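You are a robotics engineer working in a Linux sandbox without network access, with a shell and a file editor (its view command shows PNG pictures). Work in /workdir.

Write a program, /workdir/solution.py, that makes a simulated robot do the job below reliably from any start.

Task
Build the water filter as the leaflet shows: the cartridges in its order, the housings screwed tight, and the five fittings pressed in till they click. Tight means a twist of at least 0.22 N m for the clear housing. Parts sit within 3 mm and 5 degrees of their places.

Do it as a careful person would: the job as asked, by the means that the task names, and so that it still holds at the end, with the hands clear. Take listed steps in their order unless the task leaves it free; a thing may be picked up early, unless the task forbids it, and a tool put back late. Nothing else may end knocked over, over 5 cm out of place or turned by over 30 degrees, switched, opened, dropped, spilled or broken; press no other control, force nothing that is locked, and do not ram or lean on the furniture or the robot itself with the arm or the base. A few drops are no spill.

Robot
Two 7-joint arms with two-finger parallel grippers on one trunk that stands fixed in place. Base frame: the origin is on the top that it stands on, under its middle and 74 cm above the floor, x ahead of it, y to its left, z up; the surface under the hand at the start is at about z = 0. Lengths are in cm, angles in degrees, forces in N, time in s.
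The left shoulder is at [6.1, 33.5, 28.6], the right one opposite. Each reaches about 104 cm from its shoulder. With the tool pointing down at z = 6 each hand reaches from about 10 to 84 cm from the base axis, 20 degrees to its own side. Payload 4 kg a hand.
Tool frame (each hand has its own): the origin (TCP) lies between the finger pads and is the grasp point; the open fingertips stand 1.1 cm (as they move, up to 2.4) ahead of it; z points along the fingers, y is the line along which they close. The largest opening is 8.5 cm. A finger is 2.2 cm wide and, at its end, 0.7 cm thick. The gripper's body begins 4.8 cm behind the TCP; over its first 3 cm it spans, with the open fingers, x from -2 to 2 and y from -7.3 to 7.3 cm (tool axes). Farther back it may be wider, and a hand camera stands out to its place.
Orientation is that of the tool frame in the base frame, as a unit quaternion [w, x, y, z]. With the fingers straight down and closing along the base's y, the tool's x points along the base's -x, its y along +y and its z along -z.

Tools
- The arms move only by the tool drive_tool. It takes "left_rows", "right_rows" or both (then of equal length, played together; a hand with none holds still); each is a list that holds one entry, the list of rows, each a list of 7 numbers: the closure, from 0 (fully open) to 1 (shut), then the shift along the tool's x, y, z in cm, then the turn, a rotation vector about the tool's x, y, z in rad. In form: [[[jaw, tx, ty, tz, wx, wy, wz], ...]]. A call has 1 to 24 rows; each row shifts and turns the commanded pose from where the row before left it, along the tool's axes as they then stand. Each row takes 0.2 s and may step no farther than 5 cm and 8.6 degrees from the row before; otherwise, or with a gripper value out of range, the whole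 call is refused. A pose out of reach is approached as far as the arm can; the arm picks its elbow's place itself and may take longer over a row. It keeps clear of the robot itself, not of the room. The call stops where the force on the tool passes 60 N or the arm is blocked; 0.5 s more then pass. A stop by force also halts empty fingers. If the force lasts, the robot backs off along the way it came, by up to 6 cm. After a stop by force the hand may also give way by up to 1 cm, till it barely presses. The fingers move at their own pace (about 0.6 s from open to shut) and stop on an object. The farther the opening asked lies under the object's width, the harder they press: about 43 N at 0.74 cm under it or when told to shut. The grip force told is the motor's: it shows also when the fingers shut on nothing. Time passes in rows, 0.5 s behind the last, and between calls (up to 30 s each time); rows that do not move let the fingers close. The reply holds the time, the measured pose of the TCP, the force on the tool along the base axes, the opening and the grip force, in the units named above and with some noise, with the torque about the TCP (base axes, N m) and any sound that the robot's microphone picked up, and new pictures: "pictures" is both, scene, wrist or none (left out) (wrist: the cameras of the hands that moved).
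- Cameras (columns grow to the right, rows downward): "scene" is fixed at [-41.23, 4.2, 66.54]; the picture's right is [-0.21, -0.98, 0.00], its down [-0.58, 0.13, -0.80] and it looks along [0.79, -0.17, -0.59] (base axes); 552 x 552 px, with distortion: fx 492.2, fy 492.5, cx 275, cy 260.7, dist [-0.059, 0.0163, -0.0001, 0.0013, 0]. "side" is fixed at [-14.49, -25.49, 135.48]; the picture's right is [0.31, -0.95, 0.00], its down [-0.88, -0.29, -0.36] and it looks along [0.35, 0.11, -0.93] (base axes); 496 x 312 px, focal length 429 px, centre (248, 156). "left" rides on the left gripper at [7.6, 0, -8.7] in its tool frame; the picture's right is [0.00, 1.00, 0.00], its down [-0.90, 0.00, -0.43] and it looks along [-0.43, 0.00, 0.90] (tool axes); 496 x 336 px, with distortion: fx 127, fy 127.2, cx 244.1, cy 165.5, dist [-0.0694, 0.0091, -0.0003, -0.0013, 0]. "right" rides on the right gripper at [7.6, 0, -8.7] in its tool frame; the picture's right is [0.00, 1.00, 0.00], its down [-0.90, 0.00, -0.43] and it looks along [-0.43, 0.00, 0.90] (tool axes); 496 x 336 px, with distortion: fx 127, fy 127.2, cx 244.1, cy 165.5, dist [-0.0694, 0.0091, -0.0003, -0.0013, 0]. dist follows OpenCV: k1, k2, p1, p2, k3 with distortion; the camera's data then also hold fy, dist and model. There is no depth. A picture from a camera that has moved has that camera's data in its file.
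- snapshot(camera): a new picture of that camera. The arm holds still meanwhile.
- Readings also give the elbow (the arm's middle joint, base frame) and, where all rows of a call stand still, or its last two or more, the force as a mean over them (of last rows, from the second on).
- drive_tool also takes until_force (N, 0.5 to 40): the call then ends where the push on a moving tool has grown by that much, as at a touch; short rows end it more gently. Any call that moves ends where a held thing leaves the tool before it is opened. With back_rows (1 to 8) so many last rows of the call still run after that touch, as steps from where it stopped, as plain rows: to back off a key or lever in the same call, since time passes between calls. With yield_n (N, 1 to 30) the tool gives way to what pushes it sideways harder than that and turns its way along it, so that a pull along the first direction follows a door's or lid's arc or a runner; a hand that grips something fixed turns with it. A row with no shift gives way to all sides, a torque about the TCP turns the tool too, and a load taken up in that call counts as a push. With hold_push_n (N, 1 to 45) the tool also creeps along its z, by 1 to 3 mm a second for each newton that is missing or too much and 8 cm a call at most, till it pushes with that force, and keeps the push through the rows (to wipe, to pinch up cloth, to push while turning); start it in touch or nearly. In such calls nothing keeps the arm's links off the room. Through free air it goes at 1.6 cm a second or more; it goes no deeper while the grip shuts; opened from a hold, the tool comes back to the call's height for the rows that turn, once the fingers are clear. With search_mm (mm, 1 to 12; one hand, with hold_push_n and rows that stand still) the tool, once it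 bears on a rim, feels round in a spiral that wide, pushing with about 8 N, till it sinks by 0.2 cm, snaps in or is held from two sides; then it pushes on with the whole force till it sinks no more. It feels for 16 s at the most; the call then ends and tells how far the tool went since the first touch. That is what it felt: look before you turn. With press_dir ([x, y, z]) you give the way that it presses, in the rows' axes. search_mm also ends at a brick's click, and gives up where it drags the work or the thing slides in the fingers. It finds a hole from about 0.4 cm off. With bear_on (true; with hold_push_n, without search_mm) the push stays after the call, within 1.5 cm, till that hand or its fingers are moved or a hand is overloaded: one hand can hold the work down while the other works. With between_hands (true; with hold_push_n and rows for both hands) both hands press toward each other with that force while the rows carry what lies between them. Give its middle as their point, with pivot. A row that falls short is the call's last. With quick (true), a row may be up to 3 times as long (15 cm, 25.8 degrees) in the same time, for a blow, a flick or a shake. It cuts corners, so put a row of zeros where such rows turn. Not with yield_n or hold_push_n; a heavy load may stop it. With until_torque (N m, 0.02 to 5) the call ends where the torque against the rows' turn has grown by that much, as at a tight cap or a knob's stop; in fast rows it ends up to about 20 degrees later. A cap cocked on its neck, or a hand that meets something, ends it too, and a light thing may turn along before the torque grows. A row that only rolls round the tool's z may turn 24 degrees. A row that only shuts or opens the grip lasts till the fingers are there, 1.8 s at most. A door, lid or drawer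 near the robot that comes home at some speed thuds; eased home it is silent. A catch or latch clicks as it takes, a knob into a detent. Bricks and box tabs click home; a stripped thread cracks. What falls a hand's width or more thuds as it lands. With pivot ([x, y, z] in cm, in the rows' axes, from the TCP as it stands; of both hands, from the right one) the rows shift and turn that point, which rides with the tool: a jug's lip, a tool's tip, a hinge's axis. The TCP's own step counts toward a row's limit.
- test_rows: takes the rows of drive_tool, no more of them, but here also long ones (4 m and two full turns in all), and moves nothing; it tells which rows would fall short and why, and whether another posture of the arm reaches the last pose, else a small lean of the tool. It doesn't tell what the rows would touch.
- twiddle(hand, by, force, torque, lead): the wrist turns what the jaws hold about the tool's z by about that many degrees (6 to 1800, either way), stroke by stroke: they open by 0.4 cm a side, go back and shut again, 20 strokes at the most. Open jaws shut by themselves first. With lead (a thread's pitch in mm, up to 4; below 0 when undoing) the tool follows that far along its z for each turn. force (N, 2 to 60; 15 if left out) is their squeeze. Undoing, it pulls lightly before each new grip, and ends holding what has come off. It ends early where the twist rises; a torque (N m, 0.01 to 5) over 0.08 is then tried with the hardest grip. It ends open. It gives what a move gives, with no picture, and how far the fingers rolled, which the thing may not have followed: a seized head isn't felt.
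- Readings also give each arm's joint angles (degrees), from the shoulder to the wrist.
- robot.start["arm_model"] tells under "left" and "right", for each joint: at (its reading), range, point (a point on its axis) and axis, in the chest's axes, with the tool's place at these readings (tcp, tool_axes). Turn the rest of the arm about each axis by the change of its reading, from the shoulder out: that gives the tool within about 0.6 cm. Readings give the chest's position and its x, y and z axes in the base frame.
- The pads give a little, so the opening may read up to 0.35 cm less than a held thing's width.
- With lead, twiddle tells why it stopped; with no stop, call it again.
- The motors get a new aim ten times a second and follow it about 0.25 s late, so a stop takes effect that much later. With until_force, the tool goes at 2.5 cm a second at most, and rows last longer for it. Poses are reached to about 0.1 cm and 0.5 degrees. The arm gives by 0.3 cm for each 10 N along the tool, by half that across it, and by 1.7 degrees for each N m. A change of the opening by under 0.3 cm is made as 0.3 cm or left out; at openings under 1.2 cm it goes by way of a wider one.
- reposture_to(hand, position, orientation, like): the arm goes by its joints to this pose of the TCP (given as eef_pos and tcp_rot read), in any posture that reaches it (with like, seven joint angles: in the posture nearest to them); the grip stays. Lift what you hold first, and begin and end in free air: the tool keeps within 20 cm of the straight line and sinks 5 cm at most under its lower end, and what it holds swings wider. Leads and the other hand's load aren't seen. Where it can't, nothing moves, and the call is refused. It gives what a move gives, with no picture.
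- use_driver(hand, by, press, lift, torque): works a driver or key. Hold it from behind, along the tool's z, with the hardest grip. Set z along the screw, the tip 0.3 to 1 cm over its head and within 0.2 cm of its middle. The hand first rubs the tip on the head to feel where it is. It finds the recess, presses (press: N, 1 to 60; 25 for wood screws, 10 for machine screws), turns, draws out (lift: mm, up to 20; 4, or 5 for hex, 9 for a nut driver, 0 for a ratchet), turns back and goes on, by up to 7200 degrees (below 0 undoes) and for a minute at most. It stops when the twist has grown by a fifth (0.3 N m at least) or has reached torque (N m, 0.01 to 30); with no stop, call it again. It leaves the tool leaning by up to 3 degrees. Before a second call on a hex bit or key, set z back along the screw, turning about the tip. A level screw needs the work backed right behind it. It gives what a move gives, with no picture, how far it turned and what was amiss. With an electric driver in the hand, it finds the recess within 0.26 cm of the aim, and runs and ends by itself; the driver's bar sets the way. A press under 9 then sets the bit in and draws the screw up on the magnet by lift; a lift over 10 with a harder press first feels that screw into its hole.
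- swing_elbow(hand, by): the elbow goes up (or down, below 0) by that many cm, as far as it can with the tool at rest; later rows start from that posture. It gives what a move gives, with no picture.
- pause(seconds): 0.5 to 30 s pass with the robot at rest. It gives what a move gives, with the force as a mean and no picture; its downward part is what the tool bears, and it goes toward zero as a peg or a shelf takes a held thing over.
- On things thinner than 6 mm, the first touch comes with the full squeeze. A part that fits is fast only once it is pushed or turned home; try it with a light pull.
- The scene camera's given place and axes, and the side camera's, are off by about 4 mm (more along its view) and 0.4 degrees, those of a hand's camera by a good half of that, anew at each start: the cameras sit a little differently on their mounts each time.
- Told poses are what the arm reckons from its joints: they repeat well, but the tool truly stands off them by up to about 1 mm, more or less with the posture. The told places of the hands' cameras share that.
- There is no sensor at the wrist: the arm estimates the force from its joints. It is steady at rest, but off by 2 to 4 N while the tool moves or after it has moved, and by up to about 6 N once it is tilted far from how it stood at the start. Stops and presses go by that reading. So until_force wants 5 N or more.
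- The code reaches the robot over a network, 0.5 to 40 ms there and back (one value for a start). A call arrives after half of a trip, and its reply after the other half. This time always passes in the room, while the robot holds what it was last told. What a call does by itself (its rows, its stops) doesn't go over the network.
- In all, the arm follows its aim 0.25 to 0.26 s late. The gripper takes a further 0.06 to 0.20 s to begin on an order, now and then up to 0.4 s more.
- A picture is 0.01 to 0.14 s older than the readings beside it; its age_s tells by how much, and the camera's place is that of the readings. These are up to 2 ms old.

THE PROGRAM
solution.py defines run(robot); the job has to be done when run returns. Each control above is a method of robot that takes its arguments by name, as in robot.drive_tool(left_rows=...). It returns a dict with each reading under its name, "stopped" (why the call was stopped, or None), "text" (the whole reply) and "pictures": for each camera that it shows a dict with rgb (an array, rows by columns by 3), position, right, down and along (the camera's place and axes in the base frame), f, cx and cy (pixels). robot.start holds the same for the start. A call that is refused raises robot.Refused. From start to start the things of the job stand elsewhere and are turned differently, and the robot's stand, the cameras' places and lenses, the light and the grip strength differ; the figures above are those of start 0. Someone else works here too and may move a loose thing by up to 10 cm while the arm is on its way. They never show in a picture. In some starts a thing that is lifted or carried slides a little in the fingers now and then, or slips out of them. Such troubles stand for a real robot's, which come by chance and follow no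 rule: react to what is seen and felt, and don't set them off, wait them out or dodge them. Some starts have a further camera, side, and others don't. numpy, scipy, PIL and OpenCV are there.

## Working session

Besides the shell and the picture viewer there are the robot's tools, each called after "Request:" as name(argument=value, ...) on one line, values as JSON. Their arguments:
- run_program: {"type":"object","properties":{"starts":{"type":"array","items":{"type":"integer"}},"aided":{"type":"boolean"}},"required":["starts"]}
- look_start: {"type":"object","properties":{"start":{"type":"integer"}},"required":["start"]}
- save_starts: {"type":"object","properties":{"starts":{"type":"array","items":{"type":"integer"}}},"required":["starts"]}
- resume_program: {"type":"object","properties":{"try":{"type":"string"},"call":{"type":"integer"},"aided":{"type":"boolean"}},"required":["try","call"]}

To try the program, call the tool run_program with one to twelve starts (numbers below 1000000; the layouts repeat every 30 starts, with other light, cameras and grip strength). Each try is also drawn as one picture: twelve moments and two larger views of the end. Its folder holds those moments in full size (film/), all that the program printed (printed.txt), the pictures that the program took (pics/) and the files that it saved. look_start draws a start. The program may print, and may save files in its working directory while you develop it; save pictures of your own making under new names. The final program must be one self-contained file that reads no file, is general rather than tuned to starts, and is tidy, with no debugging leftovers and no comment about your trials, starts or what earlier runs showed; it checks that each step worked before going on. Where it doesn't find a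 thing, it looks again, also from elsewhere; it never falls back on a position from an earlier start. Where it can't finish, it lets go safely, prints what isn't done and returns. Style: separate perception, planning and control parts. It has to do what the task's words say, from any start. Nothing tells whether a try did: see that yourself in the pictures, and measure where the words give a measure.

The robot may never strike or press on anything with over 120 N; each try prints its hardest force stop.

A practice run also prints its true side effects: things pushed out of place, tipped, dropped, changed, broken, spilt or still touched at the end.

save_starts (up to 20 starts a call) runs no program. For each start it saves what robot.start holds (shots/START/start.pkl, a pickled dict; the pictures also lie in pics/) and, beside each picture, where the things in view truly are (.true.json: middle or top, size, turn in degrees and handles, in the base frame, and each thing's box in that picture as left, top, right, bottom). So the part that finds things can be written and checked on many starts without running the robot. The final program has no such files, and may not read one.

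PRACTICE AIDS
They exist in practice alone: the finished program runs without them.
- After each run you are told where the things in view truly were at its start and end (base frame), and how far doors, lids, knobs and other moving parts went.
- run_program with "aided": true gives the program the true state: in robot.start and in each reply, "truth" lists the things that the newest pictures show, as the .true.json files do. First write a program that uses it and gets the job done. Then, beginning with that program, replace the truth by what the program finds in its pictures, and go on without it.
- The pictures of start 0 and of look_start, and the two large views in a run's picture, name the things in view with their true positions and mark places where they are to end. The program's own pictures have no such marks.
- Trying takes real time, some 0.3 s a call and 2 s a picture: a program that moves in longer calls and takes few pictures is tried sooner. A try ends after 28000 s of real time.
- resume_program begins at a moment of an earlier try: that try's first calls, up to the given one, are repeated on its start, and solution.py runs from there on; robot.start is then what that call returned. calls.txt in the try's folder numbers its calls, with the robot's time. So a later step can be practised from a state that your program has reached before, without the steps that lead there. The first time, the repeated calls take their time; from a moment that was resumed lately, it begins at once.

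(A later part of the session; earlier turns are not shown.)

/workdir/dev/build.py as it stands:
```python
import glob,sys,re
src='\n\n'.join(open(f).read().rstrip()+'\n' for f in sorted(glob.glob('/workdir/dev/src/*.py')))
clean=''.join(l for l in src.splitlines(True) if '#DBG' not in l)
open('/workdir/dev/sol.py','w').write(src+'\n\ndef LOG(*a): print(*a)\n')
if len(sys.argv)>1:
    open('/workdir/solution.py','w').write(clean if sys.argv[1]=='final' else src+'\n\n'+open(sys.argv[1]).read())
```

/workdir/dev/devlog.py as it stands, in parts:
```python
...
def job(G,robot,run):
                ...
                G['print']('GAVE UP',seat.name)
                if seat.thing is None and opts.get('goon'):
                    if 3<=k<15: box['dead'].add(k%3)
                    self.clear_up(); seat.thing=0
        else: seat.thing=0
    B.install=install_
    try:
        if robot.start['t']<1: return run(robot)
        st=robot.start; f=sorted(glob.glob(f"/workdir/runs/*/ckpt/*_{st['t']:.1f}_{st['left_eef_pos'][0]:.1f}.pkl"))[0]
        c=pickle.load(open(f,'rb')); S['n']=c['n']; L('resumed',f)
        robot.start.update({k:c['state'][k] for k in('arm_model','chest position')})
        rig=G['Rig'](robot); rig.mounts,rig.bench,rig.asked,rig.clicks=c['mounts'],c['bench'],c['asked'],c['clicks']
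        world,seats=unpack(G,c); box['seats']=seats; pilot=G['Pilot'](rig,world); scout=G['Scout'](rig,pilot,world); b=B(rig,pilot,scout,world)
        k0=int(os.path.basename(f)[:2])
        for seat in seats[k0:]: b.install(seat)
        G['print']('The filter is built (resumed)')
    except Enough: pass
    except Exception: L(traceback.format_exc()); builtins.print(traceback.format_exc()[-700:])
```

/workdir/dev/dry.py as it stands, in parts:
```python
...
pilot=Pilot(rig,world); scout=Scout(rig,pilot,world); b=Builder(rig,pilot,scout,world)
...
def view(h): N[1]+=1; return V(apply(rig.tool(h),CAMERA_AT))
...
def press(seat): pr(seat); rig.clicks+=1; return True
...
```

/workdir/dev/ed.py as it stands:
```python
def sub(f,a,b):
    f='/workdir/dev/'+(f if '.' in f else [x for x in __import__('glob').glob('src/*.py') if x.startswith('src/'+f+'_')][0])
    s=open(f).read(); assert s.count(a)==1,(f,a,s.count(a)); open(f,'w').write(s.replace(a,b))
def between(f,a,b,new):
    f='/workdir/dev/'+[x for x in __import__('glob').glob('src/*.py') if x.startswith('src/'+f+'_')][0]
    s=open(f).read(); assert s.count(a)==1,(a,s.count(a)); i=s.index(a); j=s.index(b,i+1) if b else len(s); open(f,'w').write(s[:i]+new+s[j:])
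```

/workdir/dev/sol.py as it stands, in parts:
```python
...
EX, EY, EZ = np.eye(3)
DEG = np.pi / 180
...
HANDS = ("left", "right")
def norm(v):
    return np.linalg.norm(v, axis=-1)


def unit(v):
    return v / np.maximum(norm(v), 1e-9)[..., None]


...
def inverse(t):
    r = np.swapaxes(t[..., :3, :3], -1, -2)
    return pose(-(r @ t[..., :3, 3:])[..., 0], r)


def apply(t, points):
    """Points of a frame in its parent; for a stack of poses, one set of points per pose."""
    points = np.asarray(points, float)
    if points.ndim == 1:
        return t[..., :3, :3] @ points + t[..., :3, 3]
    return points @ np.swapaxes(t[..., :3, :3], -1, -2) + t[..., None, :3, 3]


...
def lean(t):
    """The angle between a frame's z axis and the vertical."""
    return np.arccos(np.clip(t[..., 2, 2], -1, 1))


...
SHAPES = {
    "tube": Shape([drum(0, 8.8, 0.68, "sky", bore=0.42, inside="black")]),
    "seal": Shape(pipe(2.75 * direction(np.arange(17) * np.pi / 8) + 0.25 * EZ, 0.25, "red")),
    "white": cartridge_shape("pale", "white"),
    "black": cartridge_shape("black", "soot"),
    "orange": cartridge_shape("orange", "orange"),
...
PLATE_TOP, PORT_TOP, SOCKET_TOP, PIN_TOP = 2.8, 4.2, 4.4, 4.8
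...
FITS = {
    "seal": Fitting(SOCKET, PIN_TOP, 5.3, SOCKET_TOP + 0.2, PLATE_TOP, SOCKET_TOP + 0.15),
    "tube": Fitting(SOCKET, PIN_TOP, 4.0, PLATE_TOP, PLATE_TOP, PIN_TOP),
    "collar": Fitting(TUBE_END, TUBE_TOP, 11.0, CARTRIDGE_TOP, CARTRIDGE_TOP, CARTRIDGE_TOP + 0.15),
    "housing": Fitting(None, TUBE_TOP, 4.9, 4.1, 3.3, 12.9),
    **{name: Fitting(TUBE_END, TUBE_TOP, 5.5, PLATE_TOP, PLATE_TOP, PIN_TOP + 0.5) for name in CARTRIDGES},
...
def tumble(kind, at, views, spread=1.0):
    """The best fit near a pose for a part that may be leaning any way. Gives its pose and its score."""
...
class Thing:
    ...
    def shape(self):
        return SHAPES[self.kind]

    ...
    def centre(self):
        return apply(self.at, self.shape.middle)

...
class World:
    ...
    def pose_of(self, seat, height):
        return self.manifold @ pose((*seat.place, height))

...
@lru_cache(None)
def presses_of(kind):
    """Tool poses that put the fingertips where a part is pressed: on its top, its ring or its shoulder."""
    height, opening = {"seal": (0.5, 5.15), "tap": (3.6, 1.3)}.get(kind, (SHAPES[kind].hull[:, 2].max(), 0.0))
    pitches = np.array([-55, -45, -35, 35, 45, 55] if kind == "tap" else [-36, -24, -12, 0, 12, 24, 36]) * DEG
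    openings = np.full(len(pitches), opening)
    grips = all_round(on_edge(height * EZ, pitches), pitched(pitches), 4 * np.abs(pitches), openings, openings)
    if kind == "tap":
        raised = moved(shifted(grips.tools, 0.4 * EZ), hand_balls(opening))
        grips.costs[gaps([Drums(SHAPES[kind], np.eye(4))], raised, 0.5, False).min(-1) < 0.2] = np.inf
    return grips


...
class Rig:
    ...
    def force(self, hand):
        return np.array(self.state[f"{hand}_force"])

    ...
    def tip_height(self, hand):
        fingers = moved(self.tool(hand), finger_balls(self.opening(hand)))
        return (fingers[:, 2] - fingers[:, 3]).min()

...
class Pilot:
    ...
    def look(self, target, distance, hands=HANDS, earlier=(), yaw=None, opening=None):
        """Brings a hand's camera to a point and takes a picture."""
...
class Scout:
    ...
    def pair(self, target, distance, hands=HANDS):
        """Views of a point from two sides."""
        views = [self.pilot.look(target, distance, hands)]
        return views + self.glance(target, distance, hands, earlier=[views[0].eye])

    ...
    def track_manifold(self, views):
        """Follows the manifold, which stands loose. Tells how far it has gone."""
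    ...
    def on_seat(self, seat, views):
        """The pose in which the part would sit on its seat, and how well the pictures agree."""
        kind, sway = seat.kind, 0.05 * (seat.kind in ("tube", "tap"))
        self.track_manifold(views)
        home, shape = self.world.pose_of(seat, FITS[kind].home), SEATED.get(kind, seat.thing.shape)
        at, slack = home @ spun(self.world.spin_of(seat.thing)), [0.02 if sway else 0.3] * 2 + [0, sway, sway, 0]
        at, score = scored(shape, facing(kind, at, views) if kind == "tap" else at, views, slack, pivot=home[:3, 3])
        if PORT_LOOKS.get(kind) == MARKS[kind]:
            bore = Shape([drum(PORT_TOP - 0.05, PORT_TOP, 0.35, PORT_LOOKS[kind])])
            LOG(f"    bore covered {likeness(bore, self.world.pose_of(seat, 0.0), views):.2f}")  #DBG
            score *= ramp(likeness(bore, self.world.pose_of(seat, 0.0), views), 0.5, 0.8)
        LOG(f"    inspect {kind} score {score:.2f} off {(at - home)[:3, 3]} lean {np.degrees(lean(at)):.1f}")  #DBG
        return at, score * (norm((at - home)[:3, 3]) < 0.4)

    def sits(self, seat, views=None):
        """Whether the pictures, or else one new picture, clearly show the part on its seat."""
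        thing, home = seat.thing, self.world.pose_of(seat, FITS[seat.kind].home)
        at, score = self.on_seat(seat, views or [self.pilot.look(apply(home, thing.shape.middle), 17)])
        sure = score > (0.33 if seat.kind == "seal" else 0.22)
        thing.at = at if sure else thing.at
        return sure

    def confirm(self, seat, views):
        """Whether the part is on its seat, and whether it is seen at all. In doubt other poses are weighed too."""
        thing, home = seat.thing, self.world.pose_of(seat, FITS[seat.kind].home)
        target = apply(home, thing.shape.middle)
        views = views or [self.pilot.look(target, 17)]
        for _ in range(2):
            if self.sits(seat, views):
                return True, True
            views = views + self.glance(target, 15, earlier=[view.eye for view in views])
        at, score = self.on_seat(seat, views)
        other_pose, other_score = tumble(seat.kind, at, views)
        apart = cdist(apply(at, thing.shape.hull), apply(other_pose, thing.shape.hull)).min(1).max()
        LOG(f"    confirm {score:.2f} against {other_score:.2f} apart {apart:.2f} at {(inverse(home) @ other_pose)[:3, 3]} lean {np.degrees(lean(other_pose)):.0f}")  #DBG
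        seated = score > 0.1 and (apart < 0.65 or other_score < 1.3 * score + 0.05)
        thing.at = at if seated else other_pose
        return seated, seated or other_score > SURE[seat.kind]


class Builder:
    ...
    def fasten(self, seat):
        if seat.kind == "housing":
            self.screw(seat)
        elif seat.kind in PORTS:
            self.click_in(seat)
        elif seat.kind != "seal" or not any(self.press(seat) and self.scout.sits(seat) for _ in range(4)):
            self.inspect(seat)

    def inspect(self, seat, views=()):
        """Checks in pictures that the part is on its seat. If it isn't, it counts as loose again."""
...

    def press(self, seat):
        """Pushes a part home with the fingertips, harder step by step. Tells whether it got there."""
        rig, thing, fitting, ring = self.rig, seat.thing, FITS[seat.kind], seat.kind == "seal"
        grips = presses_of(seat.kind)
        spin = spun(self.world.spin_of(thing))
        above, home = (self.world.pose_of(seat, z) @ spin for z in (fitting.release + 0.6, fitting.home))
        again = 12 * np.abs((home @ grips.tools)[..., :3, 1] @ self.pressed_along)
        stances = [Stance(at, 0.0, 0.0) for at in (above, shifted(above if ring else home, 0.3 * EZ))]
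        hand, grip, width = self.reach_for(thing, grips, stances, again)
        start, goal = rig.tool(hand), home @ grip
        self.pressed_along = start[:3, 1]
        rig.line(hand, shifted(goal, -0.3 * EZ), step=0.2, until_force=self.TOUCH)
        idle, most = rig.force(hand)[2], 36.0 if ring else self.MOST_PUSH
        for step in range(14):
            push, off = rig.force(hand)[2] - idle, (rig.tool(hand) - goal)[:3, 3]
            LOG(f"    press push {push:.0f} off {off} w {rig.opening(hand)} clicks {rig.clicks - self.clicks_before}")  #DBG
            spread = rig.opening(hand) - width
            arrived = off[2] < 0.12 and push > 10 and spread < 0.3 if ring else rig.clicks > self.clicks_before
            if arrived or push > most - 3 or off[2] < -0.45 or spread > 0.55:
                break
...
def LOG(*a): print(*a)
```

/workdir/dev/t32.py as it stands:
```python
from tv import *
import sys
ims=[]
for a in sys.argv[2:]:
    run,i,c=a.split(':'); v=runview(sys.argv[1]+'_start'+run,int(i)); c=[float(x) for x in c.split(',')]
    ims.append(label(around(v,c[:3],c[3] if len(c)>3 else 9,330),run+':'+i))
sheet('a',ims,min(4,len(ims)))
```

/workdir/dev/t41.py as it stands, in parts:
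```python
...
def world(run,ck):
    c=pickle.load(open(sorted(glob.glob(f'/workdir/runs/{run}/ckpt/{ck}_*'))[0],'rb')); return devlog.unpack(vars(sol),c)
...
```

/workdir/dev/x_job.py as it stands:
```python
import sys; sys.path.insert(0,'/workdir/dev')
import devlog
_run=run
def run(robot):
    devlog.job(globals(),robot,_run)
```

```bash
cd /workdir/dev; cat src/g_rig.py src/h_pilot.py
```

```text
# ======================================================================================
# Control: the robot
# ======================================================================================

class Trouble(Exception):
    """A step that didn't go as planned."""


class NoWay(Trouble):
    """There is no free path or no room for a hand."""


class Rig:
    """The robot's controls, in terms of poses, and its newest readings."""

    def __init__(self, robot):
        self.robot, self.state = robot, dict(robot.start)
        self.arms = {h: Arm(robot.start["arm_model"][h], np.array(robot.start["chest position"])) for h in HANDS}
        self.asked = {h: FULL_OPENING for h in HANDS}
        self.mounts = {h: np.eye(4) for h in HANDS}
        self.clicks = 0
        self.bench = np.c_[box_points((0, -50), (56, 50), 2.0), np.zeros(28 * 50)]

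    def call(self, control, **arguments):
        try:
            reply = getattr(self.robot, control)(**arguments)
        except self.robot.Refused as refusal:
            raise Trouble(f"{control} was refused: {refusal}")
        self.state.update(reply)
        self.clicks += any(line.startswith("heard") and ("snap" in line or "click" in line)
                           for line in reply.get("text", "").splitlines())
        return reply

    def tool(self, hand):
        w, *xyz = self.state[f"{hand}_tcp_rot"]
        return pose(self.state[f"{hand}_eef_pos"], Rotation.from_quat([*xyz, w]).as_matrix())

    def joints(self, hand):
        return np.radians(self.state[f"{hand}_joint angles"])

    def opening(self, hand):
        return min(self.state[f"{hand}_gripper_width"], FULL_OPENING)

    def force(self, hand):
        return np.array(self.state[f"{hand}_force"])

    def twist(self, hand):
        return self.state[f"{hand}_wrist_torque"][2]

    def body(self, hand):
        return np.concatenate([self.arms[hand].link_balls(self.joints(hand)),
                               moved(self.tool(hand), hand_balls(self.opening(hand)))])

    def view(self, camera, picture=None, load=None):
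        picture = picture or self.call("snapshot", camera=camera)["pictures"][camera]
        blockers = [MAST_FOOT, MAST_POLE]
        for hand in HANDS:
            body = self.body(hand)
            blockers += [self.arms[hand].column, body[:-len(CAMERA_BODY)] if hand == camera else body]
        if load is not None:
            eye = np.r_[picture["position"], 0]
            blockers.append(eye + (load - eye) * (1 + 1.5 * load[:, 3] / norm((load - eye)[:, :3]))[:, None])
        view = View(picture, np.concatenate(blockers), self.bench, camera)
        view.frame = view.told @ self.mounts.get(camera, np.eye(4))
        return view

    def drive(self, hand, poses, opening=None, **options):
        """Plays a chain of poses that begins at the tool's, one row for each step. Gives the last reply."""
        if opening is not None:
            self.asked[hand] = float(np.clip(opening, 0, FULL_OPENING))
        steps = inverse(poses[:-1]) @ poses[1:]
        rows = np.c_[np.full(len(steps), 1 - self.asked[hand] / FULL_OPENING), steps[:, :3, 3],
                     to_rotvec(steps[:, :3, :3])]
        for part in np.array_split(rows, -(-len(rows) // 24)):
            reply = self.call("drive_tool", **{f"{hand}_rows": [part.tolist()]}, **options)
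            if reply["stopped"]:
                break
        return reply

    def turn_joints(self, hand, goal):
        """Takes an arm to a posture in short moves of its joints. Tells whether it moved at all."""
        start = self.joints(hand)
        for i, q in enumerate(np.linspace(start, goal, 2 + int(np.abs(goal - start).max() / (45 * DEG)))[1:]):
            tool = self.arms[hand].forward(q)
            x, y, z, w = Rotation.from_matrix(tool[:3, :3]).as_quat()
            try:
                self.call("reposture_to", hand=hand, position=tool[:3, 3].tolist(), orientation=[w, x, y, z],
                          like=np.degrees(q).tolist())
            except Trouble:
                LOG("    reposture refused", np.degrees(q))  #DBG
                return i > 0
        return True

    def line(self, hand, goal, opening=None, step=ROW_STEP, **options):
        return self.drive(hand, resample([self.tool(hand), goal], step), opening, **options)

    def stand(self, hand, rows=1, opening=None, **options):
        return self.drive(hand, np.tile(np.eye(4), (rows + 1, 1, 1)), opening, **options)

    def grip(self, hand, opening):
        self.stand(hand, opening=opening)
        return self.opening(hand)

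    def shift(self, hand, by, **options):
        return self.line(hand, shifted(self.tool(hand), by), **options)

    def tip_height(self, hand):
        fingers = moved(self.tool(hand), finger_balls(self.opening(hand)))
        return (fingers[:, 2] - fingers[:, 3]).min()

    def miss(self, hand, goal):
        """How far the tool stands from a pose; a degree counts as a fifth of a cm."""
        return rows_needed(np.array([self.tool(hand), goal]), 1.0, 5 * DEG)[0]
def other(hand):
    return HANDS[1 - HANDS.index(hand)]


class Pilot:
    """Moves the hands through free room and takes pictures."""

    def __init__(self, rig, world):
        self.rig, self.world = rig, world
        self.held = {hand: None for hand in HANDS}
        self.in_hand = {hand: np.eye(4) for hand in HANDS}
        self.bumps = []

    def solids(self, hand=None):
        """What a hand has to keep clear of, the other arm's column included but not its links."""
        columns = [Balls(self.rig.arms[h].column, 0.5) for h in HANDS if h != hand]
        unknown = [] if self.world.surveyed or hand is None else [Block(np.eye(4), (-200, -200, 0), (200, 200, 11.5))]
        return self.world.solids(without=self.held.values()) + columns + unknown

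    def surroundings(self, hand):
        body = self.rig.body(other(hand))
        links = len(Arm.LINKS)
        return self.solids(hand) + [Balls(body[1:links], 1.5), Balls(body[links:], 1.5)]

    def moving_body(self, hand, opening=None):
        """The hand and its load, in the tool's frame, with what the fingers sweep on their way to an opening."""
        narrow, wide = sorted((self.rig.opening(hand), opening or self.rig.opening(hand)))
        passed = np.linspace(narrow, wide, int((wide - narrow + 1.2) / 2), endpoint=False)
        body = np.concatenate([*map(finger_balls, passed), hand_balls(wide)])
        if self.held[hand] is None:
            return body
        skin = apply(self.in_hand[hand], self.held[hand].shape.hull[::2])
        return np.concatenate([body, np.c_[skin, np.zeros(len(skin))]])

    def plan(self, hand, goals, costs, tails=None, opening=None):
        rig = self.rig
        return find_path(rig.arms[hand], self.surroundings(hand), rig.joints(hand), rig.tool(hand),
                         self.moving_body(hand, opening), goals, costs, tails)

    def follow(self, hand, path, opening=None):
        """Plays a path, in shorter stretches near the walls. Leaves off where the elbow goes another way."""
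        arm, poses = self.rig.arms[hand], path.poses
        while len(poses) > 1:
            joints = [self.rig.joints(hand)]
            for target in poses[1:]:
                joints.append(arm.follow(joints[-1], target)[0])
            joints = np.array(joints)
            if poses is not path.poses and (arm.spare(joints).min() < DEG or
                                            link_gap(arm, self.surroundings(hand), joints).min() < 0):
                return
            room = gaps(self.world.walls(), arm.link_balls(joints), 40.0, bench=False).min(1)
            rows = max(3, np.argmin(np.r_[room > 1.5 * np.arange(len(room)) - 3, False]) - 1)
            reply = self.rig.drive(hand, poses[:rows + 1], opening)
            self.dbg = getattr(self, "dbg", []) + [(hand, poses[:rows + 1], joints[:rows + 1], self.rig.joints(hand), self.rig.joints(other(hand)))]  #DBG
            if reply["stopped"]:
                self.bumps.append(self.rig.tool(hand)[:3, 3])
                raise Trouble(f"the {hand} arm was stopped on its way: {reply['stopped']}")
            poses = poses[rows:]

    def go(self, hand, goals, costs, tails=None, opening=None):
        """Takes the hand to the best of the goals and tells which that is."""
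        rig, arm = self.rig, self.rig.arms[hand]

        def onward(q, tool):
            return find_path(arm, self.solids(hand), q, tool, self.moving_body(hand, opening), goals, costs, tails)

        wanted = arm.link_balls(arm.solve(goals[:3], np.zeros(len(goals[:3]))))[:, 2:]
        self.make_room(other(hand), np.concatenate([*wanted, *moved(goals[:3], PALM)]), 5.0)
        if abs(arm.swivel(rig.joints(hand))) > 25 * DEG:
            self.raise_elbow(hand)
        remedies = [self.clear_way, self.raise_elbow, self.clear_way, self.detour, self.clear_way, self.reposture,
                    self.detour, self.clear_way, self.reposture, self.clear_way]
        untried, fussy = iter(remedies), True
        for _ in range(len(remedies) + 3):
            path = self.plan(hand, goals, costs, tails, opening)
            if path is not None and fussy and turned_over(path.joints[-1]) > 0.5:
                fussy = False
                self.reposture(hand, goals[path.goal], onward)
            elif path is not None:
                self.follow(hand, path, opening)
                if rig.miss(hand, goals[path.goal]) < 0.8:
                    return path.goal
            elif not any(remedy(hand, goals[0], onward) for remedy in untried):
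                break
        arm.dead_ends.append(arm.wrist(goals))
        raise NoWay(f"the {hand} hand finds no way")

    def clear_way(self, hand, goal, onward):
        """Moves the other arm away from the path that this one would take if it were alone."""
        path = onward(self.rig.joints(hand), self.rig.tool(hand))
        if path is None:
            return False
        swept = self.rig.arms[hand].body(path.joints[::2], FULL_OPENING)
        return self.make_room(other(hand), np.concatenate(swept[:, np.r_[2:len(Arm.LINKS), -18:0]]), 6.0)

    def make_room(self, hand, wanted, enough):
        """Moves an idle arm away from the balls that the other one is going to fill. Tells whether it did."""
        arm, reach = self.rig.arms[hand], 18.0
        claim = [Balls(wanted)]
        now = gaps(claim, self.rig.body(hand)[2:], reach, bench=False).min()
        if now > enough:
            return False
        tools = resting_poses(arm)
        bodies = arm.body(arm.solve(tools, np.zeros(len(tools))), FULL_OPENING)[:, 2:]
        room = gaps(claim, bodies, reach, bench=False).min(1)
        costs = 0.8 * (reach - room) + 6 * np.maximum(enough + 2 - room, 0)
        return self.go_best(hand, tools, np.where(room > now + 1, costs, np.inf))

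    def go_best(self, hand, tools, costs):
        """Goes to a good one of these poses, if there is a plain path. Tells whether it did."""
        order, costs = pick_goals(self.rig.arms[hand], self.surroundings(hand), self.rig.tool(hand),
                                  self.moving_body(hand), tools, costs, len(tools))
        for first in range(0, len(order), 20):
            path = self.plan(hand, tools[order[first:first + 20]], costs[first:first + 20])
            if path is not None:
                self.follow(hand, path)
                return True
        return False

    def way_points(self, hand, goal):
        """Free poses from which a goal might be reached, high ones near it first."""
        arm = self.rig.arms[hand]
        height, inward, yaw = grid((17, 26), (0, 9, 18), np.arange(4) * np.pi / 2)
        homeward = unit((arm.shoulder - goal[:3, 3]) * [1, 1, 0])
        near = goal[:3, 3] * [1, 1, 0] + np.outer(height, EZ) + np.outer(inward, homeward)
        tools = np.concatenate([pose(near, tool_rotation(yaw + yaw_and_tilt(goal)[0])), resting_poses(arm)])
        order, _ = pick_goals(arm, self.solids(hand), goal, self.moving_body(hand), tools, np.zeros(len(tools)), 60)
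        return tools[order]

    def detour(self, hand, goal, onward):
        """Goes to a pose from which there is a path to the goal, or else just backs away."""
        rig, arm = self.rig, self.rig.arms[hand]
        for tool in self.way_points(hand, goal)[::4]:
            path = find_path(arm, self.solids(hand), rig.joints(hand), rig.tool(hand), self.moving_body(hand),
                             tool[None], np.zeros(1))
            if path is not None and onward(path.joints[-1], tool) is not None:
                self.clear_way(hand, tool, lambda *_: path)
                if self.go_best(hand, tool[None], np.zeros(1)):
                    return True
        tools = resting_poses(arm)
        return self.go_best(hand, tools, np.where(norm((tools - rig.tool(hand))[:, :3, 3]) > 10, 0, np.inf))

    def raise_elbow(self, hand, *_):
        arm, q = self.rig.arms[hand], self.rig.joints(hand)
        swept = arm.solve(np.tile(self.rig.tool(hand), (8, 1, 1)), np.linspace(arm.swivel(q), 0, 8))
        room = link_gap(arm, self.surroundings(hand), swept)
        rise = np.diff(arm.link_balls(swept[[0, -1]])[:, 5, 2])[0]
        worthwhile = rise > 1.0 and room.min() > min(1.0, room[0] - 0.1)
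        if worthwhile:
            self.rig.call("swing_elbow", hand=hand, by=float(rise))
        return worthwhile

    def reposture(self, hand, goal, onward):
        """Unwinds the arm's joints in free air, into a posture from which there is a plain path to the goal."""
        rig, arm = self.rig, self.rig.arms[hand]
        tools = np.repeat(self.way_points(hand, goal), 3, 0)
        fresh = arm.solve(tools, np.resize([0, -25 * DEG, 25 * DEG], len(tools)))
        costs = np.abs(fresh - rig.joints(hand)).max(1) + strain(arm, fresh) + 0.02 * np.arange(len(tools))
        solids, body, tries = self.surroundings(hand), self.moving_body(hand), 0
        for i in np.argsort(costs):
            swept = np.linspace(rig.joints(hand), fresh[i], 40)
            room = np.minimum(link_gap(arm, solids, swept), gaps(solids, moved(arm.forward(swept), body)).min(1))
            if (room > np.minimum(2.5, room[0] - 0.1 + 0.3 * np.arange(len(room)))).all() and tries < 15:
                tries += 1
                path = onward(arm.follow(fresh[i], tools[i])[0], tools[i])
                if path is not None and turned_over(path.joints[-1]) < 0.5:
                    return rig.turn_joints(hand, fresh[i])
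        return False

    def look(self, target, distance, hands=HANDS, earlier=(), yaw=None, opening=None):
        """Brings a hand's camera to a point and takes a picture."""
        tools, costs = looking_poses(self.solids(), target, distance, earlier, yaw)
        offers = []
        for hand in hands:
            order, each = pick_goals(self.rig.arms[hand], self.solids(hand), self.rig.tool(hand),
                                     self.moving_body(hand, opening), tools, costs)
            if len(order):
                trip = 0.03 * norm(self.rig.tool(hand)[:3, 3] - target)
                offers.append((each.min() + trip, hand, tools[order], each))
        if not offers:
            raise NoWay("no camera can be brought there")
        _, hand, goals, each = min(offers, key=lambda offer: offer[0])
        self.go(hand, goals, each, opening=opening)
        return self.view(hand)

    def view(self, hand):
        thing = self.held[hand]
        load = None if thing is None else moved(self.held_pose(hand), BULKS[thing.kind].balls())
        return self.rig.view(hand, load=load)

    def held_pose(self, hand):
        return self.rig.tool(hand) @ self.in_hand[hand]
```

```bash
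cd /workdir/dev; cat > /tmp/e1.py <<'E'
from ed import *
sub('fg','''def presses_of(kind):
    """Tool poses that put the fingertips where a part is pressed: on its top, its ring or its shoulder."""
    height, opening = {"seal": (0.5, 5.15), "tap": (3.6, 1.3)}.get(kind, (SHAPES[kind].hull[:, 2].max(), 0.0))
''','''def presses_of(kind, flush=False):
    """Tool poses that put the fingertips where a part is pressed: on its top, its ring or its shoulder.

    To set a seal flush they come down on the rim of its socket.
    """
    height, opening = {"seal": (SOCKET_TOP - PLATE_TOP, 4.3) if flush else (0.5, 5.15),
                       "tap": (3.6, 1.3)}.get(kind, (SHAPES[kind].hull[:, 2].max(), 0.0))
''')
sub('j','''        elif seat.kind != "seal" or not any(self.press(seat) and self.scout.sits(seat) for _ in range(4)):
            self.inspect(seat)
''','''        elif seat.kind == "seal":
            self.push_seal(seat)
        else:
            self.inspect(seat)

    def push_seal(self, seat):
        """Presses a seal down its socket. One that hangs askew is first set flush with the rim, at its high side."""
        level_line = np.cross(EZ, seat.thing.at[:3, 2])
        if norm(level_line) > 4 * DEG:
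            self.pressed_along = unit(level_line)
            self.press(seat, flush=True)
        for _ in range(3):
            if self.press(seat):
                break
        self.inspect(seat)
''')
sub('j','''    def press(self, seat):''','''    def press(self, seat, flush=False):''')
sub('j','''grips = presses_of(seat.kind)''','''grips = presses_of(seat.kind, flush)''')
sub('j','''        self.pressed_along = start[:3, 1]
''','''        self.pressed_along = self.pressed_along if flush else start[:3, 1]
''')
sub('i','''score * (norm((at - home)[:3, 3]) < 0.4)''','''score * (norm((at - home)[:3, 3]) < (0.25 if kind == "seal" else 0.4))''')
sub('i','''    def sits(self, seat, views=None):
        """Whether the pictures, or else one new picture, clearly show the part on its seat."""
        thing, home = seat.thing, self.world.pose_of(seat, FITS[seat.kind].home)
        at, score = self.on_seat(seat, views or [self.pilot.look(apply(home, thing.shape.middle), 17)])
        sure = score > (0.33 if seat.kind == "seal" else 0.22)
        thing.at = at if sure else thing.at
        return sure

''','')
sub('i','''            if self.sits(seat, views):
                return True, True
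''','''            at, score = self.on_seat(seat, views)
            if score > (0.33 if seat.kind == "seal" else 0.22):
                thing.at = at
                return True, True
''')
sub('devlog.py','''f=sorted(glob.glob(f"/workdir/runs/*/ckpt/*_{st['t']:.1f}_{st['left_eef_pos'][0]:.1f}.pkl"))[0]''','''f=sorted(glob.glob(opts.get('ckpt') or f"/workdir/runs/*/ckpt/*_{st['t']:.1f}_{st['left_eef_pos'][0]:.1f}.pkl"))[0]''')
sub('devlog.py','''        k0=int(os.path.basename(f)[:2])
''','''        k0=int(os.path.basename(f)[:2]); exec(opts.get('hack',''),G,locals())
''')
E
PYTHONPATH=. python3 /tmp/e1.py; grep -n "sits" src/*.py dry.py; python3 - <<'E'
import json
hack='''
import numpy as np
rig.asked={h:rig.opening(h) for h in HANDS}
t=[x for x in world.things if x.kind=='seal' and abs(x.centre[0]-43.2)+abs(x.centre[1]-38.3)<2][0]
seats[0].thing=t; t.built=True; t.at=world.pose_of(seats[0],3.8)
scout.track_manifold([pilot.view('left')])
try: b.inspect(seats[0])
except Trouble as e: LOG('hack',e)
'''
json.dump({"rounds":5,"goon":1,"loud":0,"stop":1,"ckpt":"/workdir/runs/029_start44/ckpt/00_*","hack":hack},open('opts.json','w'))
E
python3 build.py x_job.py
```

```text
src/d_perception.py:186:    """Finds the manifold's pose and how each hand camera sits on its mount, from views all round it."""
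src/i_scout.py:22:        """Shows the manifold to each hand's camera from four sides, which tells how that sits on its mount."""
src/j_builder.py:342:            raise Trouble("it sits askew")
dry.py:23:b.inspect=insp; scout.sits=lambda seat:(insp(seat),True)[1]; b.feel_level=lambda h,e:e; sol.facing=lambda k,at,v:at
```

Request:
resume_program(try="029_start44", call=142)

```text
start 44: the program ran to its end; ended at 406 s after 145 calls; force stops 0; side effects: none; picture: runs/030_start44/film.png
truly, at the start (base frame, cm): red seal middle [43.3, 38.2, 1.9], turned -85.0 degrees; core tube middle [22.1, 39.2, 5.6], turned -93.0 degrees; white cartridge middle [39.8, 53.5, 3.6], turned 2.0 degrees; grey collar middle [7.9, 10.6, 0.6], turned -51.0 degrees; red seal middle [44.1, 29.3, 1.9], turned -85.0 degrees; core tube middle [27.3, 39.0, 5.6], turned -93.0 degrees; black cartridge middle [10.1, 19.0, 3.6], turned -152.0 degrees; grey collar middle [15.3, -30.4, 0.6], turned -13.0 degrees; red seal middle [44.8, 20.3, 1.9], turned -85.0 degrees; core tube middle [32.5, 38.7, 5.6], turned -93.0 degrees; orange cartridge middle [51.5, 55.0, 3.6], turned -28.0 degrees; grey collar middle [39.9, -31.1, 0.6], turned 126.0 degrees; clear housing middle [9.1, -8.4, 2.9], turned 93.0 degrees; clear housing middle [33.8, -20.9, 2.9], turned -92.0 degrees; clear housing middle [15.2, -21.0, 2.9], turned 153.0 degrees; pressure gauge middle [34.8, -11.4, 1.8], turned -162.0 degrees
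truly, at the end (base frame, cm): red seal middle [25.9, 22.5, 3.6], turned -31.0 degrees; core tube middle [22.1, 39.2, 5.6], turned -93.0 degrees; white cartridge middle [39.8, 53.5, 3.6], turned 2.0 degrees; grey collar middle [7.9, 10.6, 0.6], turned -51.0 degrees; red seal middle [44.1, 29.2, 1.9], turned -85.0 degrees; core tube middle [27.3, 39.0, 5.6], turned -93.0 degrees; black cartridge middle [10.1, 19.0, 3.6], turned -152.0 degrees; grey collar middle [15.3, -30.4, 0.6], turned -13.0 degrees; red seal middle [44.8, 20.2, 1.9], turned -85.0 degrees; core tube middle [32.5, 38.7, 5.6], turned -93.0 degrees; orange cartridge middle [51.5, 55.0, 3.6], turned -28.0 degrees; grey collar middle [39.9, -31.1, 0.6], turned 126.0 degrees; clear housing middle [9.1, -8.4, 2.9], turned 93.0 degrees; clear housing middle [33.8, -20.9, 2.9], turned -92.0 degrees; clear housing middle [15.2, -21.0, 2.9], turned 153.0 degrees; pressure gauge middle [34.8, -11.4, 1.8], turned -162.0 degrees
```

```bash
cd /workdir/dev; cat > pl <<'E'
#!/bin/bash
awk '/^SEAT/{printf "\n| "} /take seal/{printf "pitch %s ", $7} /confirm|PRINT|hack|Error/{printf "\n%s", $0} /manifold support/{printf " m[%s %s]", $5, $6} /    down/{s=$0; gsub(/force.*/,"",s); gsub(/ +/," ",s); printf "%s", s} /inspect seal/{printf " =%s[%s %s %s]", $4,$6,$7,$8} /left the tool/{printf "LEFT "} /press push/{s=$0; gsub(/[][]/," ",s); split(s,a," "); if(!inp){printf "\n   P "}; inp=1; printf "%s@%.1f%s ", a[3], a[7], (a[9]>5.4?"w":"")} /path cost/{inp=0}' ../runs/$1/log.txt
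E
chmod +x pl; ./pl 030_start44
```

```text
 m[[-0.31 -0.43]] m[[-0.02 -0.] =0.53[[-0.17 -0.04 0.]
| 
   P 0@0.8 8@0.8 17@0.8 23@0.7 30@0.6 42@0.6 LEFT 
   P 0@1.5 3@1.4 4@1.3 7@1.0 8@0.9 1@0.3 1@0.1 9@-0.0 14@-0.1  m[[-0.25 -0.44]] =0.27[[-0.34 0.19 0.] m[[0.01 0.03]] =0.26[[-0. 0.08 0.] m[[ 0.] =0.24[[-0.05 0.11 0.]
    confirm 0.24 against 0.52 apart 1.70 at [-0.27 -0.58  1.02] lean 14
PRINT the seal of socket 1: it sits askew
   P 0@0.4 4@0.4 11@0.3 12@0.2 14@-0.1 
   P 0@0.7 5@0.7 4@0.4 6@0.2 10@0.1 LEFT  m[[-0.3 -0.3]] =0.36[[-0.37 0.21 0.] m[[ 0.01] =0.28[[0.03 0.14 0.] m[[ 0.01] =0.26[[-0.04 0.06 0.]
    confirm 0.26 against 0.53 apart 1.52 at [-0.3  -0.47  0.97] lean 12
PRINT the seal of socket 1: it sits askew
   P 0@0.3 7@0.3 12@0.3 15@0.2 15@-0.1 
   P 0@0.7 4@0.7 6@0.5 5@0.2 10@0.1 17@0.1 LEFT  m[[-0.36 -0.41]] =0.41[[-0.5 0.32 0.] m[[-0.02 0.02]] =0.25[[-0.23 -0.11 0.] m[[ 0.] =0.19[[-0.12 -0.05 0.]
    confirm 0.19 against 0.47 apart 1.54 at [-0.39 -0.6   0.95] lean 12
PRINT the seal of socket 1: it sits askew
   P 0@0.3 7@0.3 14@0.3 16@0.1 21@-0.1 
   P 0@1.4 7@1.3 10@1.3 16@1.2 8@0.7 6@0.3 12@0.3 18@0.2 20@0.1 LEFT  m[[-0.52 -0.19]] =0.47[[-0.23 0.21 0.] m[[-0.02 0.01]] =0.32[[-0.07 -0.04 0.] m[[-0.01 -0.] =0.30[[-0.03 -0.04 0.]
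    confirm 0.30 against 0.36 apart 1.12 at [-0.54 -0.17  0.74] lean 8
| 
```

```bash
cd /workdir/dev; python3 - <<'E'
import json
hack='''
import numpy as np
rig.asked={h:rig.opening(h) for h in HANDS}
t=[x for x in world.things if x.kind=='seal' and abs(x.centre[0]-43.2)+abs(x.centre[1]-38.3)<2][0]
s=seats[0]; s.thing=t; t.built=True; t.at=world.pose_of(s,3.8)
def pose_now(world=world,scout=scout,s=s,t=t):
    vs=scout.pair(world.pose_of(s,3.5)[:3,3],15); scout.track_manifold(vs); home=world.pose_of(s,2.8)
    t.at,sc=tumble('seal',home,vs); LOG('hack',sc,(inverse(home)@t.at)[:3,3],np.degrees(lean(t.at)),t.at[:3,2])
pose_now()
line=rig.line
def l2(h,*a,line=line,rig=rig,**k):
    r=line(h,*a,**k)
    if rig.tip_height(h)<5.2: rig.view(h)
    return r
rig.line=l2
b.pressed_along=unit(np.cross(EZ,t.at[:3,2]))
b.press(s,True); pose_now()
b.press(s); pose_now()
seats.clear()
'''
json.dump({"rounds":5,"goon":1,"loud":0,"stop":1,"ckpt":"/workdir/runs/029_start44/ckpt/00_*","hack":hack},open('opts.json','w'))
E
```

```text
(no output)
```

Request:
resume_program(try="029_start44", call=142)

```text
start 44: the program ran to its end; ended at 261 s after 54 calls; force stops 0; side effects: none; picture: runs/031_start44/film.png
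truly, at the start (base frame, cm): red seal middle [43.3, 38.2, 1.9], turned -85.0 degrees; core tube middle [22.1, 39.2, 5.6], turned -93.0 degrees; white cartridge middle [39.8, 53.5, 3.6], turned 2.0 degrees; grey collar middle [7.9, 10.6, 0.6], turned -51.0 degrees; red seal middle [44.1, 29.3, 1.9], turned -85.0 degrees; core tube middle [27.3, 39.0, 5.6], turned -93.0 degrees; black cartridge middle [10.1, 19.0, 3.6], turned -152.0 degrees; grey collar middle [15.3, -30.4, 0.6], turned -13.0 degrees; red seal middle [44.8, 20.3, 1.9], turned -85.0 degrees; core tube middle [32.5, 38.7, 5.6], turned -93.0 degrees; orange cartridge middle [51.5, 55.0, 3.6], turned -28.0 degrees; grey collar middle [39.9, -31.1, 0.6], turned 126.0 degrees; clear housing middle [9.1, -8.4, 2.9], turned 93.0 degrees; clear housing middle [33.8, -20.9, 2.9], turned -92.0 degrees; clear housing middle [15.2, -21.0, 2.9], turned 153.0 degrees; pressure gauge middle [34.8, -11.4, 1.8], turned -162.0 degrees
truly, at the end (base frame, cm): red seal middle [27.4, 21.5, 3.9], turned -28.0 degrees; core tube middle [22.1, 39.2, 5.6], turned -93.0 degrees; white cartridge middle [39.8, 53.5, 3.6], turned 2.0 degrees; grey collar middle [7.9, 10.6, 0.6], turned -51.0 degrees; red seal middle [44.1, 29.2, 1.9], turned -85.0 degrees; core tube middle [27.3, 39.0, 5.6], turned -93.0 degrees; black cartridge middle [10.1, 19.0, 3.6], turned -152.0 degrees; grey collar middle [15.3, -30.4, 0.6], turned -13.0 degrees; red seal middle [44.8, 20.2, 1.9], turned -85.0 degrees; core tube middle [32.5, 38.7, 5.6], turned -93.0 degrees; orange cartridge middle [51.5, 55.0, 3.6], turned -28.0 degrees; grey collar middle [39.9, -31.1, 0.6], turned 126.0 degrees; clear housing middle [9.1, -8.4, 2.9], turned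 93.0 degrees; clear housing middle [33.8, -20.9, 2.9], turned -92.0 degrees; clear housing middle [15.2, -21.0, 2.9], turned 153.0 degrees; pressure gauge middle [34.8, -11.4, 1.8], turned -162.0 degrees
[101] The filter is built (resumed)
```

```bash
cd /workdir/dev; grep -v "path cost" ../runs/031_start44/log.txt | cut -c1-130
```

```text
resumed /workdir/runs/029_start44/ckpt/00_94.1_37.0.pkl
  #48 drive l n1  t206 p[35.39, 23.3, 8.33] F[0.6, 0.5, 1.0] M-0.1 w6.83 q[45, 26, 35, 131, -29, 31, -137]  
  #49 view 0 left eye [28.86 26.92 16.83]
  #50 drive l n3  t208 p[29.6, 13.4, 8.39] F[0.7, 1.7, -0.6] M-0.05 w6.83 q[68, 26, 37, 131, -30, 32, -158]  
  #51 view 1 left eye [23.1  16.92 16.93]
    manifold support 0.66 moved [-0.28 -0.43] 0.94
hack 0.5663748499753719 [-0.06 -0.05  1.01] 15.18006755913369 [-0.15  0.21  0.97]
  #52 drive l n14  t214 p[29.66, 22.74, 14.96] F[1.3, -0.1, 0.7] M-0.18 w4.31 q[10, 19, 9, 124, -23, 58, -27]  
  #53 drive l n1  t214 p[29.37, 22.67, 14.75] F[1.6, -1.3, -0.9] M-0.25 w4.31 q[11, 20, 9, 124, -23, 57, -28]  
  #54 drive l n10 {'until_force': 8.0} t217 p[27.94, 21.27, 10.32] F[1.2, 0.6, -0.4] M-0.12 w4.31 q[11, 25, 7, 129, -28, 47, -23] 
  #55 drive l n5 {'until_force': 8.0} t218 p[27.63, 20.97, 9.33] F[0.7, 0.6, -0.1] M0.02 w4.31 q[11, 26, 6, 130, -29, 45, -22]  
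  #56 drive l n14 {'until_force': 7.0} t222 p[27.61, 20.96, 7.31] F[-0.8, -1.3, 0.8] M-0.21 w4.31 q[10, 29, 5, 131, -31, 41, -20] 
  #57 view 2 left eye [35.07 27.87 12.08]
    press push 0 off [-0.02 -0.08  0.43] w 4.31 clicks 0
  #58 drive l n1  t222 p[27.62, 20.96, 7.29] F[-1.2, -0.8, 5.5] M-0.19 w4.31 q[10, 29, 5, 131, -32, 41, -19]  
  #59 view 3 left eye [35.07 27.88 12.06]
    press push 5 off [-0.01 -0.08  0.41] w 4.31 clicks 0
  #60 drive l n1  t223 p[27.62, 21.0, 7.28] F[-1.0, -3.0, 12.2] M-0.27 w4.37 q[9, 29, 4, 132, -32, 40, -18]  
  #61 view 4 left eye [35.06 27.87 12.  ]
    press push 11 off [-0.01 -0.04  0.4 ] w 4.37 clicks 0
  #62 drive l n1  t224 p[27.93, 20.99, 7.15] F[3.4, -1.9, 14.1] M-0.07 w4.4 q[10, 30, 4, 129, -28, 42, -17]  
  #63 view 5 left eye [36.1  26.97 11.93]
    press push 13 off [ 0.3  -0.05  0.27] w 4.4 clicks 0
  #64 drive l n1  t225 p[27.45, 21.29, 6.82] F[1.9, 7.4, 13.9] M-0.04 w4.2 q[13, 31, 4, 128, -24, 43, -16]  
  #65 view 6 left eye [36.34 26.09 11.58]
    press push 13 off [-0.18  0.25 -0.06] w 4.2 clicks 0
  #66 drive l n1  t226 p[27.19, 21.05, 7.06] F[0.2, 0.6, -2.3] M-0.14 w4.45 q[13, 31, 4, 128, -24, 44, -16]  
  #67 view 7 left eye [36.16 25.86 11.71]
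  #68 drive l n1  t227 p[27.21, 21.04, 7.05] F[1.8, 0.0, -2.2] M-0.16 w5.91 q[13, 31, 4, 128, -24, 44, -16]  
  #69 drive l n1  t228 p[27.19, 21.04, 9.33] F[1.3, -0.2, -2.9] M-0.13 w5.91 q[14, 28, 4, 127, -23, 48, -18]  
  #70 drive l n5  t229 p[29.53, 22.66, 14.98] F[1.0, -0.8, -1.1] M-0.31 w5.91 q[11, 19, 9, 124, -23, 58, -28]  
  #71 drive l n4  t231 p[27.58, 18.31, 10.58] F[0.5, 0.0, 0.3] M-0.16 w5.91 q[24, 25, 10, 126, -26, 49, -53]  
  #72 view 8 left eye [33.48 26.07 16.08]
  #73 drive l n13  t234 p[23.02, 18.91, 9.01] F[-0.4, 1.1, -0.3] M0.01 w5.91 q[57, 26, 1, 131, 17, 44, -70]  
  #74 view 9 left eye [30.33 15.8  16.86]
    manifold support 0.71 moved [0.03 0.02] 0.04
hack 0.5030604864797266 [-0.05 -0.02  0.98] 12.134581618498098 [-0.11  0.18  0.98]
  #75 drive l n6  t240 p[29.73, 22.43, 14.09] F[2.7, -1.1, -1.7] M-0.36 w5.12 q[7, 22, 0, 121, -17, 57, -25]  
  #76 drive l n1  t241 p[29.76, 22.31, 13.78] F[1.3, -0.5, -1.6] M-0.37 w5.12 q[7, 22, 0, 121, -18, 56, -25]  
  #77 drive l n11 {'until_force': 8.0} t243 p[28.04, 21.24, 9.11] F[2.6, -0.8, 0.1] M-0.22 w5.12 q[8, 28, -2, 126, -20, 46, -24]  
  #78 drive l n5 {'until_force': 8.0} t245 p[27.54, 20.93, 8.03] F[0.4, 0.2, -0.9] M-0.1 w5.12 q[8, 29, -2, 128, -22, 43, -23]  
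  #79 drive l n14 {'until_force': 7.0} t247 p[27.75, 20.83, 6.62] F[3.4, -2.0, -0.2] M-0.14 w5.15 q[8, 32, -3, 128, -22, 40, -22] 
  #80 view 10 left eye [36.33 26.12 11.44]
    press push 0 off [ 0.17 -0.17  0.97] w 5.15 clicks 0
  #81 drive l n1  t248 p[27.74, 20.85, 6.5] F[5.7, -4.1, 5.2] M-0.13 w5.24 q[7, 32, -3, 129, -22, 40, -21]  
  #82 view 11 left eye [36.27 26.15 11.37]
    press push 5 off [ 0.16 -0.15  0.85] w 5.24 clicks 0
  #83 drive l n1  t249 p[27.67, 20.87, 6.27] F[7.3, -8.1, 4.4] M-0.28 w5.29 q[7, 32, -3, 129, -23, 39, -21]  
  #84 view 12 left eye [36.21 26.19 11.08]
    press push 5 off [ 0.09 -0.13  0.62] w 5.29 clicks 0
  #85 drive l n1  t250 p[27.48, 20.91, 5.94] F[6.4, -7.2, 2.7] M-0.26 w5.24 q[7, 32, -3, 129, -23, 39, -21]  
  #86 view 13 left eye [36.05 26.21 10.78]
    press push 3 off [-0.1  -0.09  0.29] w 5.24 clicks 0
  #87 drive l n1  t251 p[27.46, 20.95, 5.75] F[5.2, -8.2, 3.8] M-0.32 w5.24 q[7, 33, -3, 129, -23, 38, -20]  
  #88 view 14 left eye [36.03 26.23 10.56]
    press push 4 off [-0.12 -0.05  0.1 ] w 5.24 clicks 0
  #89 drive l n1  t251 p[27.45, 20.96, 5.65] F[4.2, -8.6, 8.9] M-0.26 w5.29 q[7, 33, -3, 129, -23, 38, -21]  
  #90 view 15 left eye [36.06 26.23 10.46]
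    press push 9 off [-0.13 -0.04 -0.  ] w 5.29 clicks 0
  #91 drive l n1  t252 p[27.44, 20.97, 5.61] F[3.7, -10.0, 14.7] M-0.26 w5.32 q[8, 33, -3, 129, -22, 39, -21]  
  #92 view 16 left eye [36.09 26.21 10.42]
    press push 15 off [-0.14 -0.03 -0.04] w 5.32 clicks 0
  #93 drive l n1  t254 p[27.38, 21.15, 5.74] F[1.9, -0.7, -2.1] M-0.25 w5.24 q[8, 33, -3, 129, -22, 39, -21] stopped in row 1 (lef
  #94 view 17 left eye [35.99 26.41 10.53]
  #95 drive l n1  t254 p[27.37, 21.15, 5.74] F[0.3, -0.4, -2.1] M-0.23 w6.72 q[8, 33, -3, 129, -22, 39, -21]  
  #96 drive l n1  t255 p[27.4, 21.16, 8.0] F[0.9, 1.5, -0.9] M-0.11 w6.72 q[8, 29, -2, 128, -21, 43, -23]  
  #97 drive l n5  t257 p[29.77, 22.39, 14.05] F[0.3, -0.2, -0.1] M-0.09 w6.72 q[7, 22, 0, 121, -17, 57, -26]  
  #98 drive l n3  t259 p[25.98, 19.97, 10.85] F[1.1, 0.7, -2.1] M-0.27 w6.72 q[11, 23, -2, 130, -20, 46, -27]  
  #99 view 18 left eye [34.54 25.09 15.92]
  #100 drive l n8  t261 p[22.58, 17.48, 9.88] F[2.1, -0.6, 0.9] M-0.08 w6.72 q[29, 28, -13, 124, 2, 50, -13]  
  #101 view 19 left eye [31.18 12.49 15.05]
    manifold support 0.68 moved [-0.34 -0.16] 0.58
hack 0.4294950180256116 [-0.05 -0.04  0.95] 14.085215952433627 [-0.13  0.21  0.97]
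PRINT The filter is built (resumed)
```

```bash
cd /workdir/dev; python3 t32.py 031 $(for i in 2 4 6 7 8 9 10 12 14 16 17 18; do echo 44:$i:27.6,21.2,4,5.5; done)
```

```text
(no output)
```

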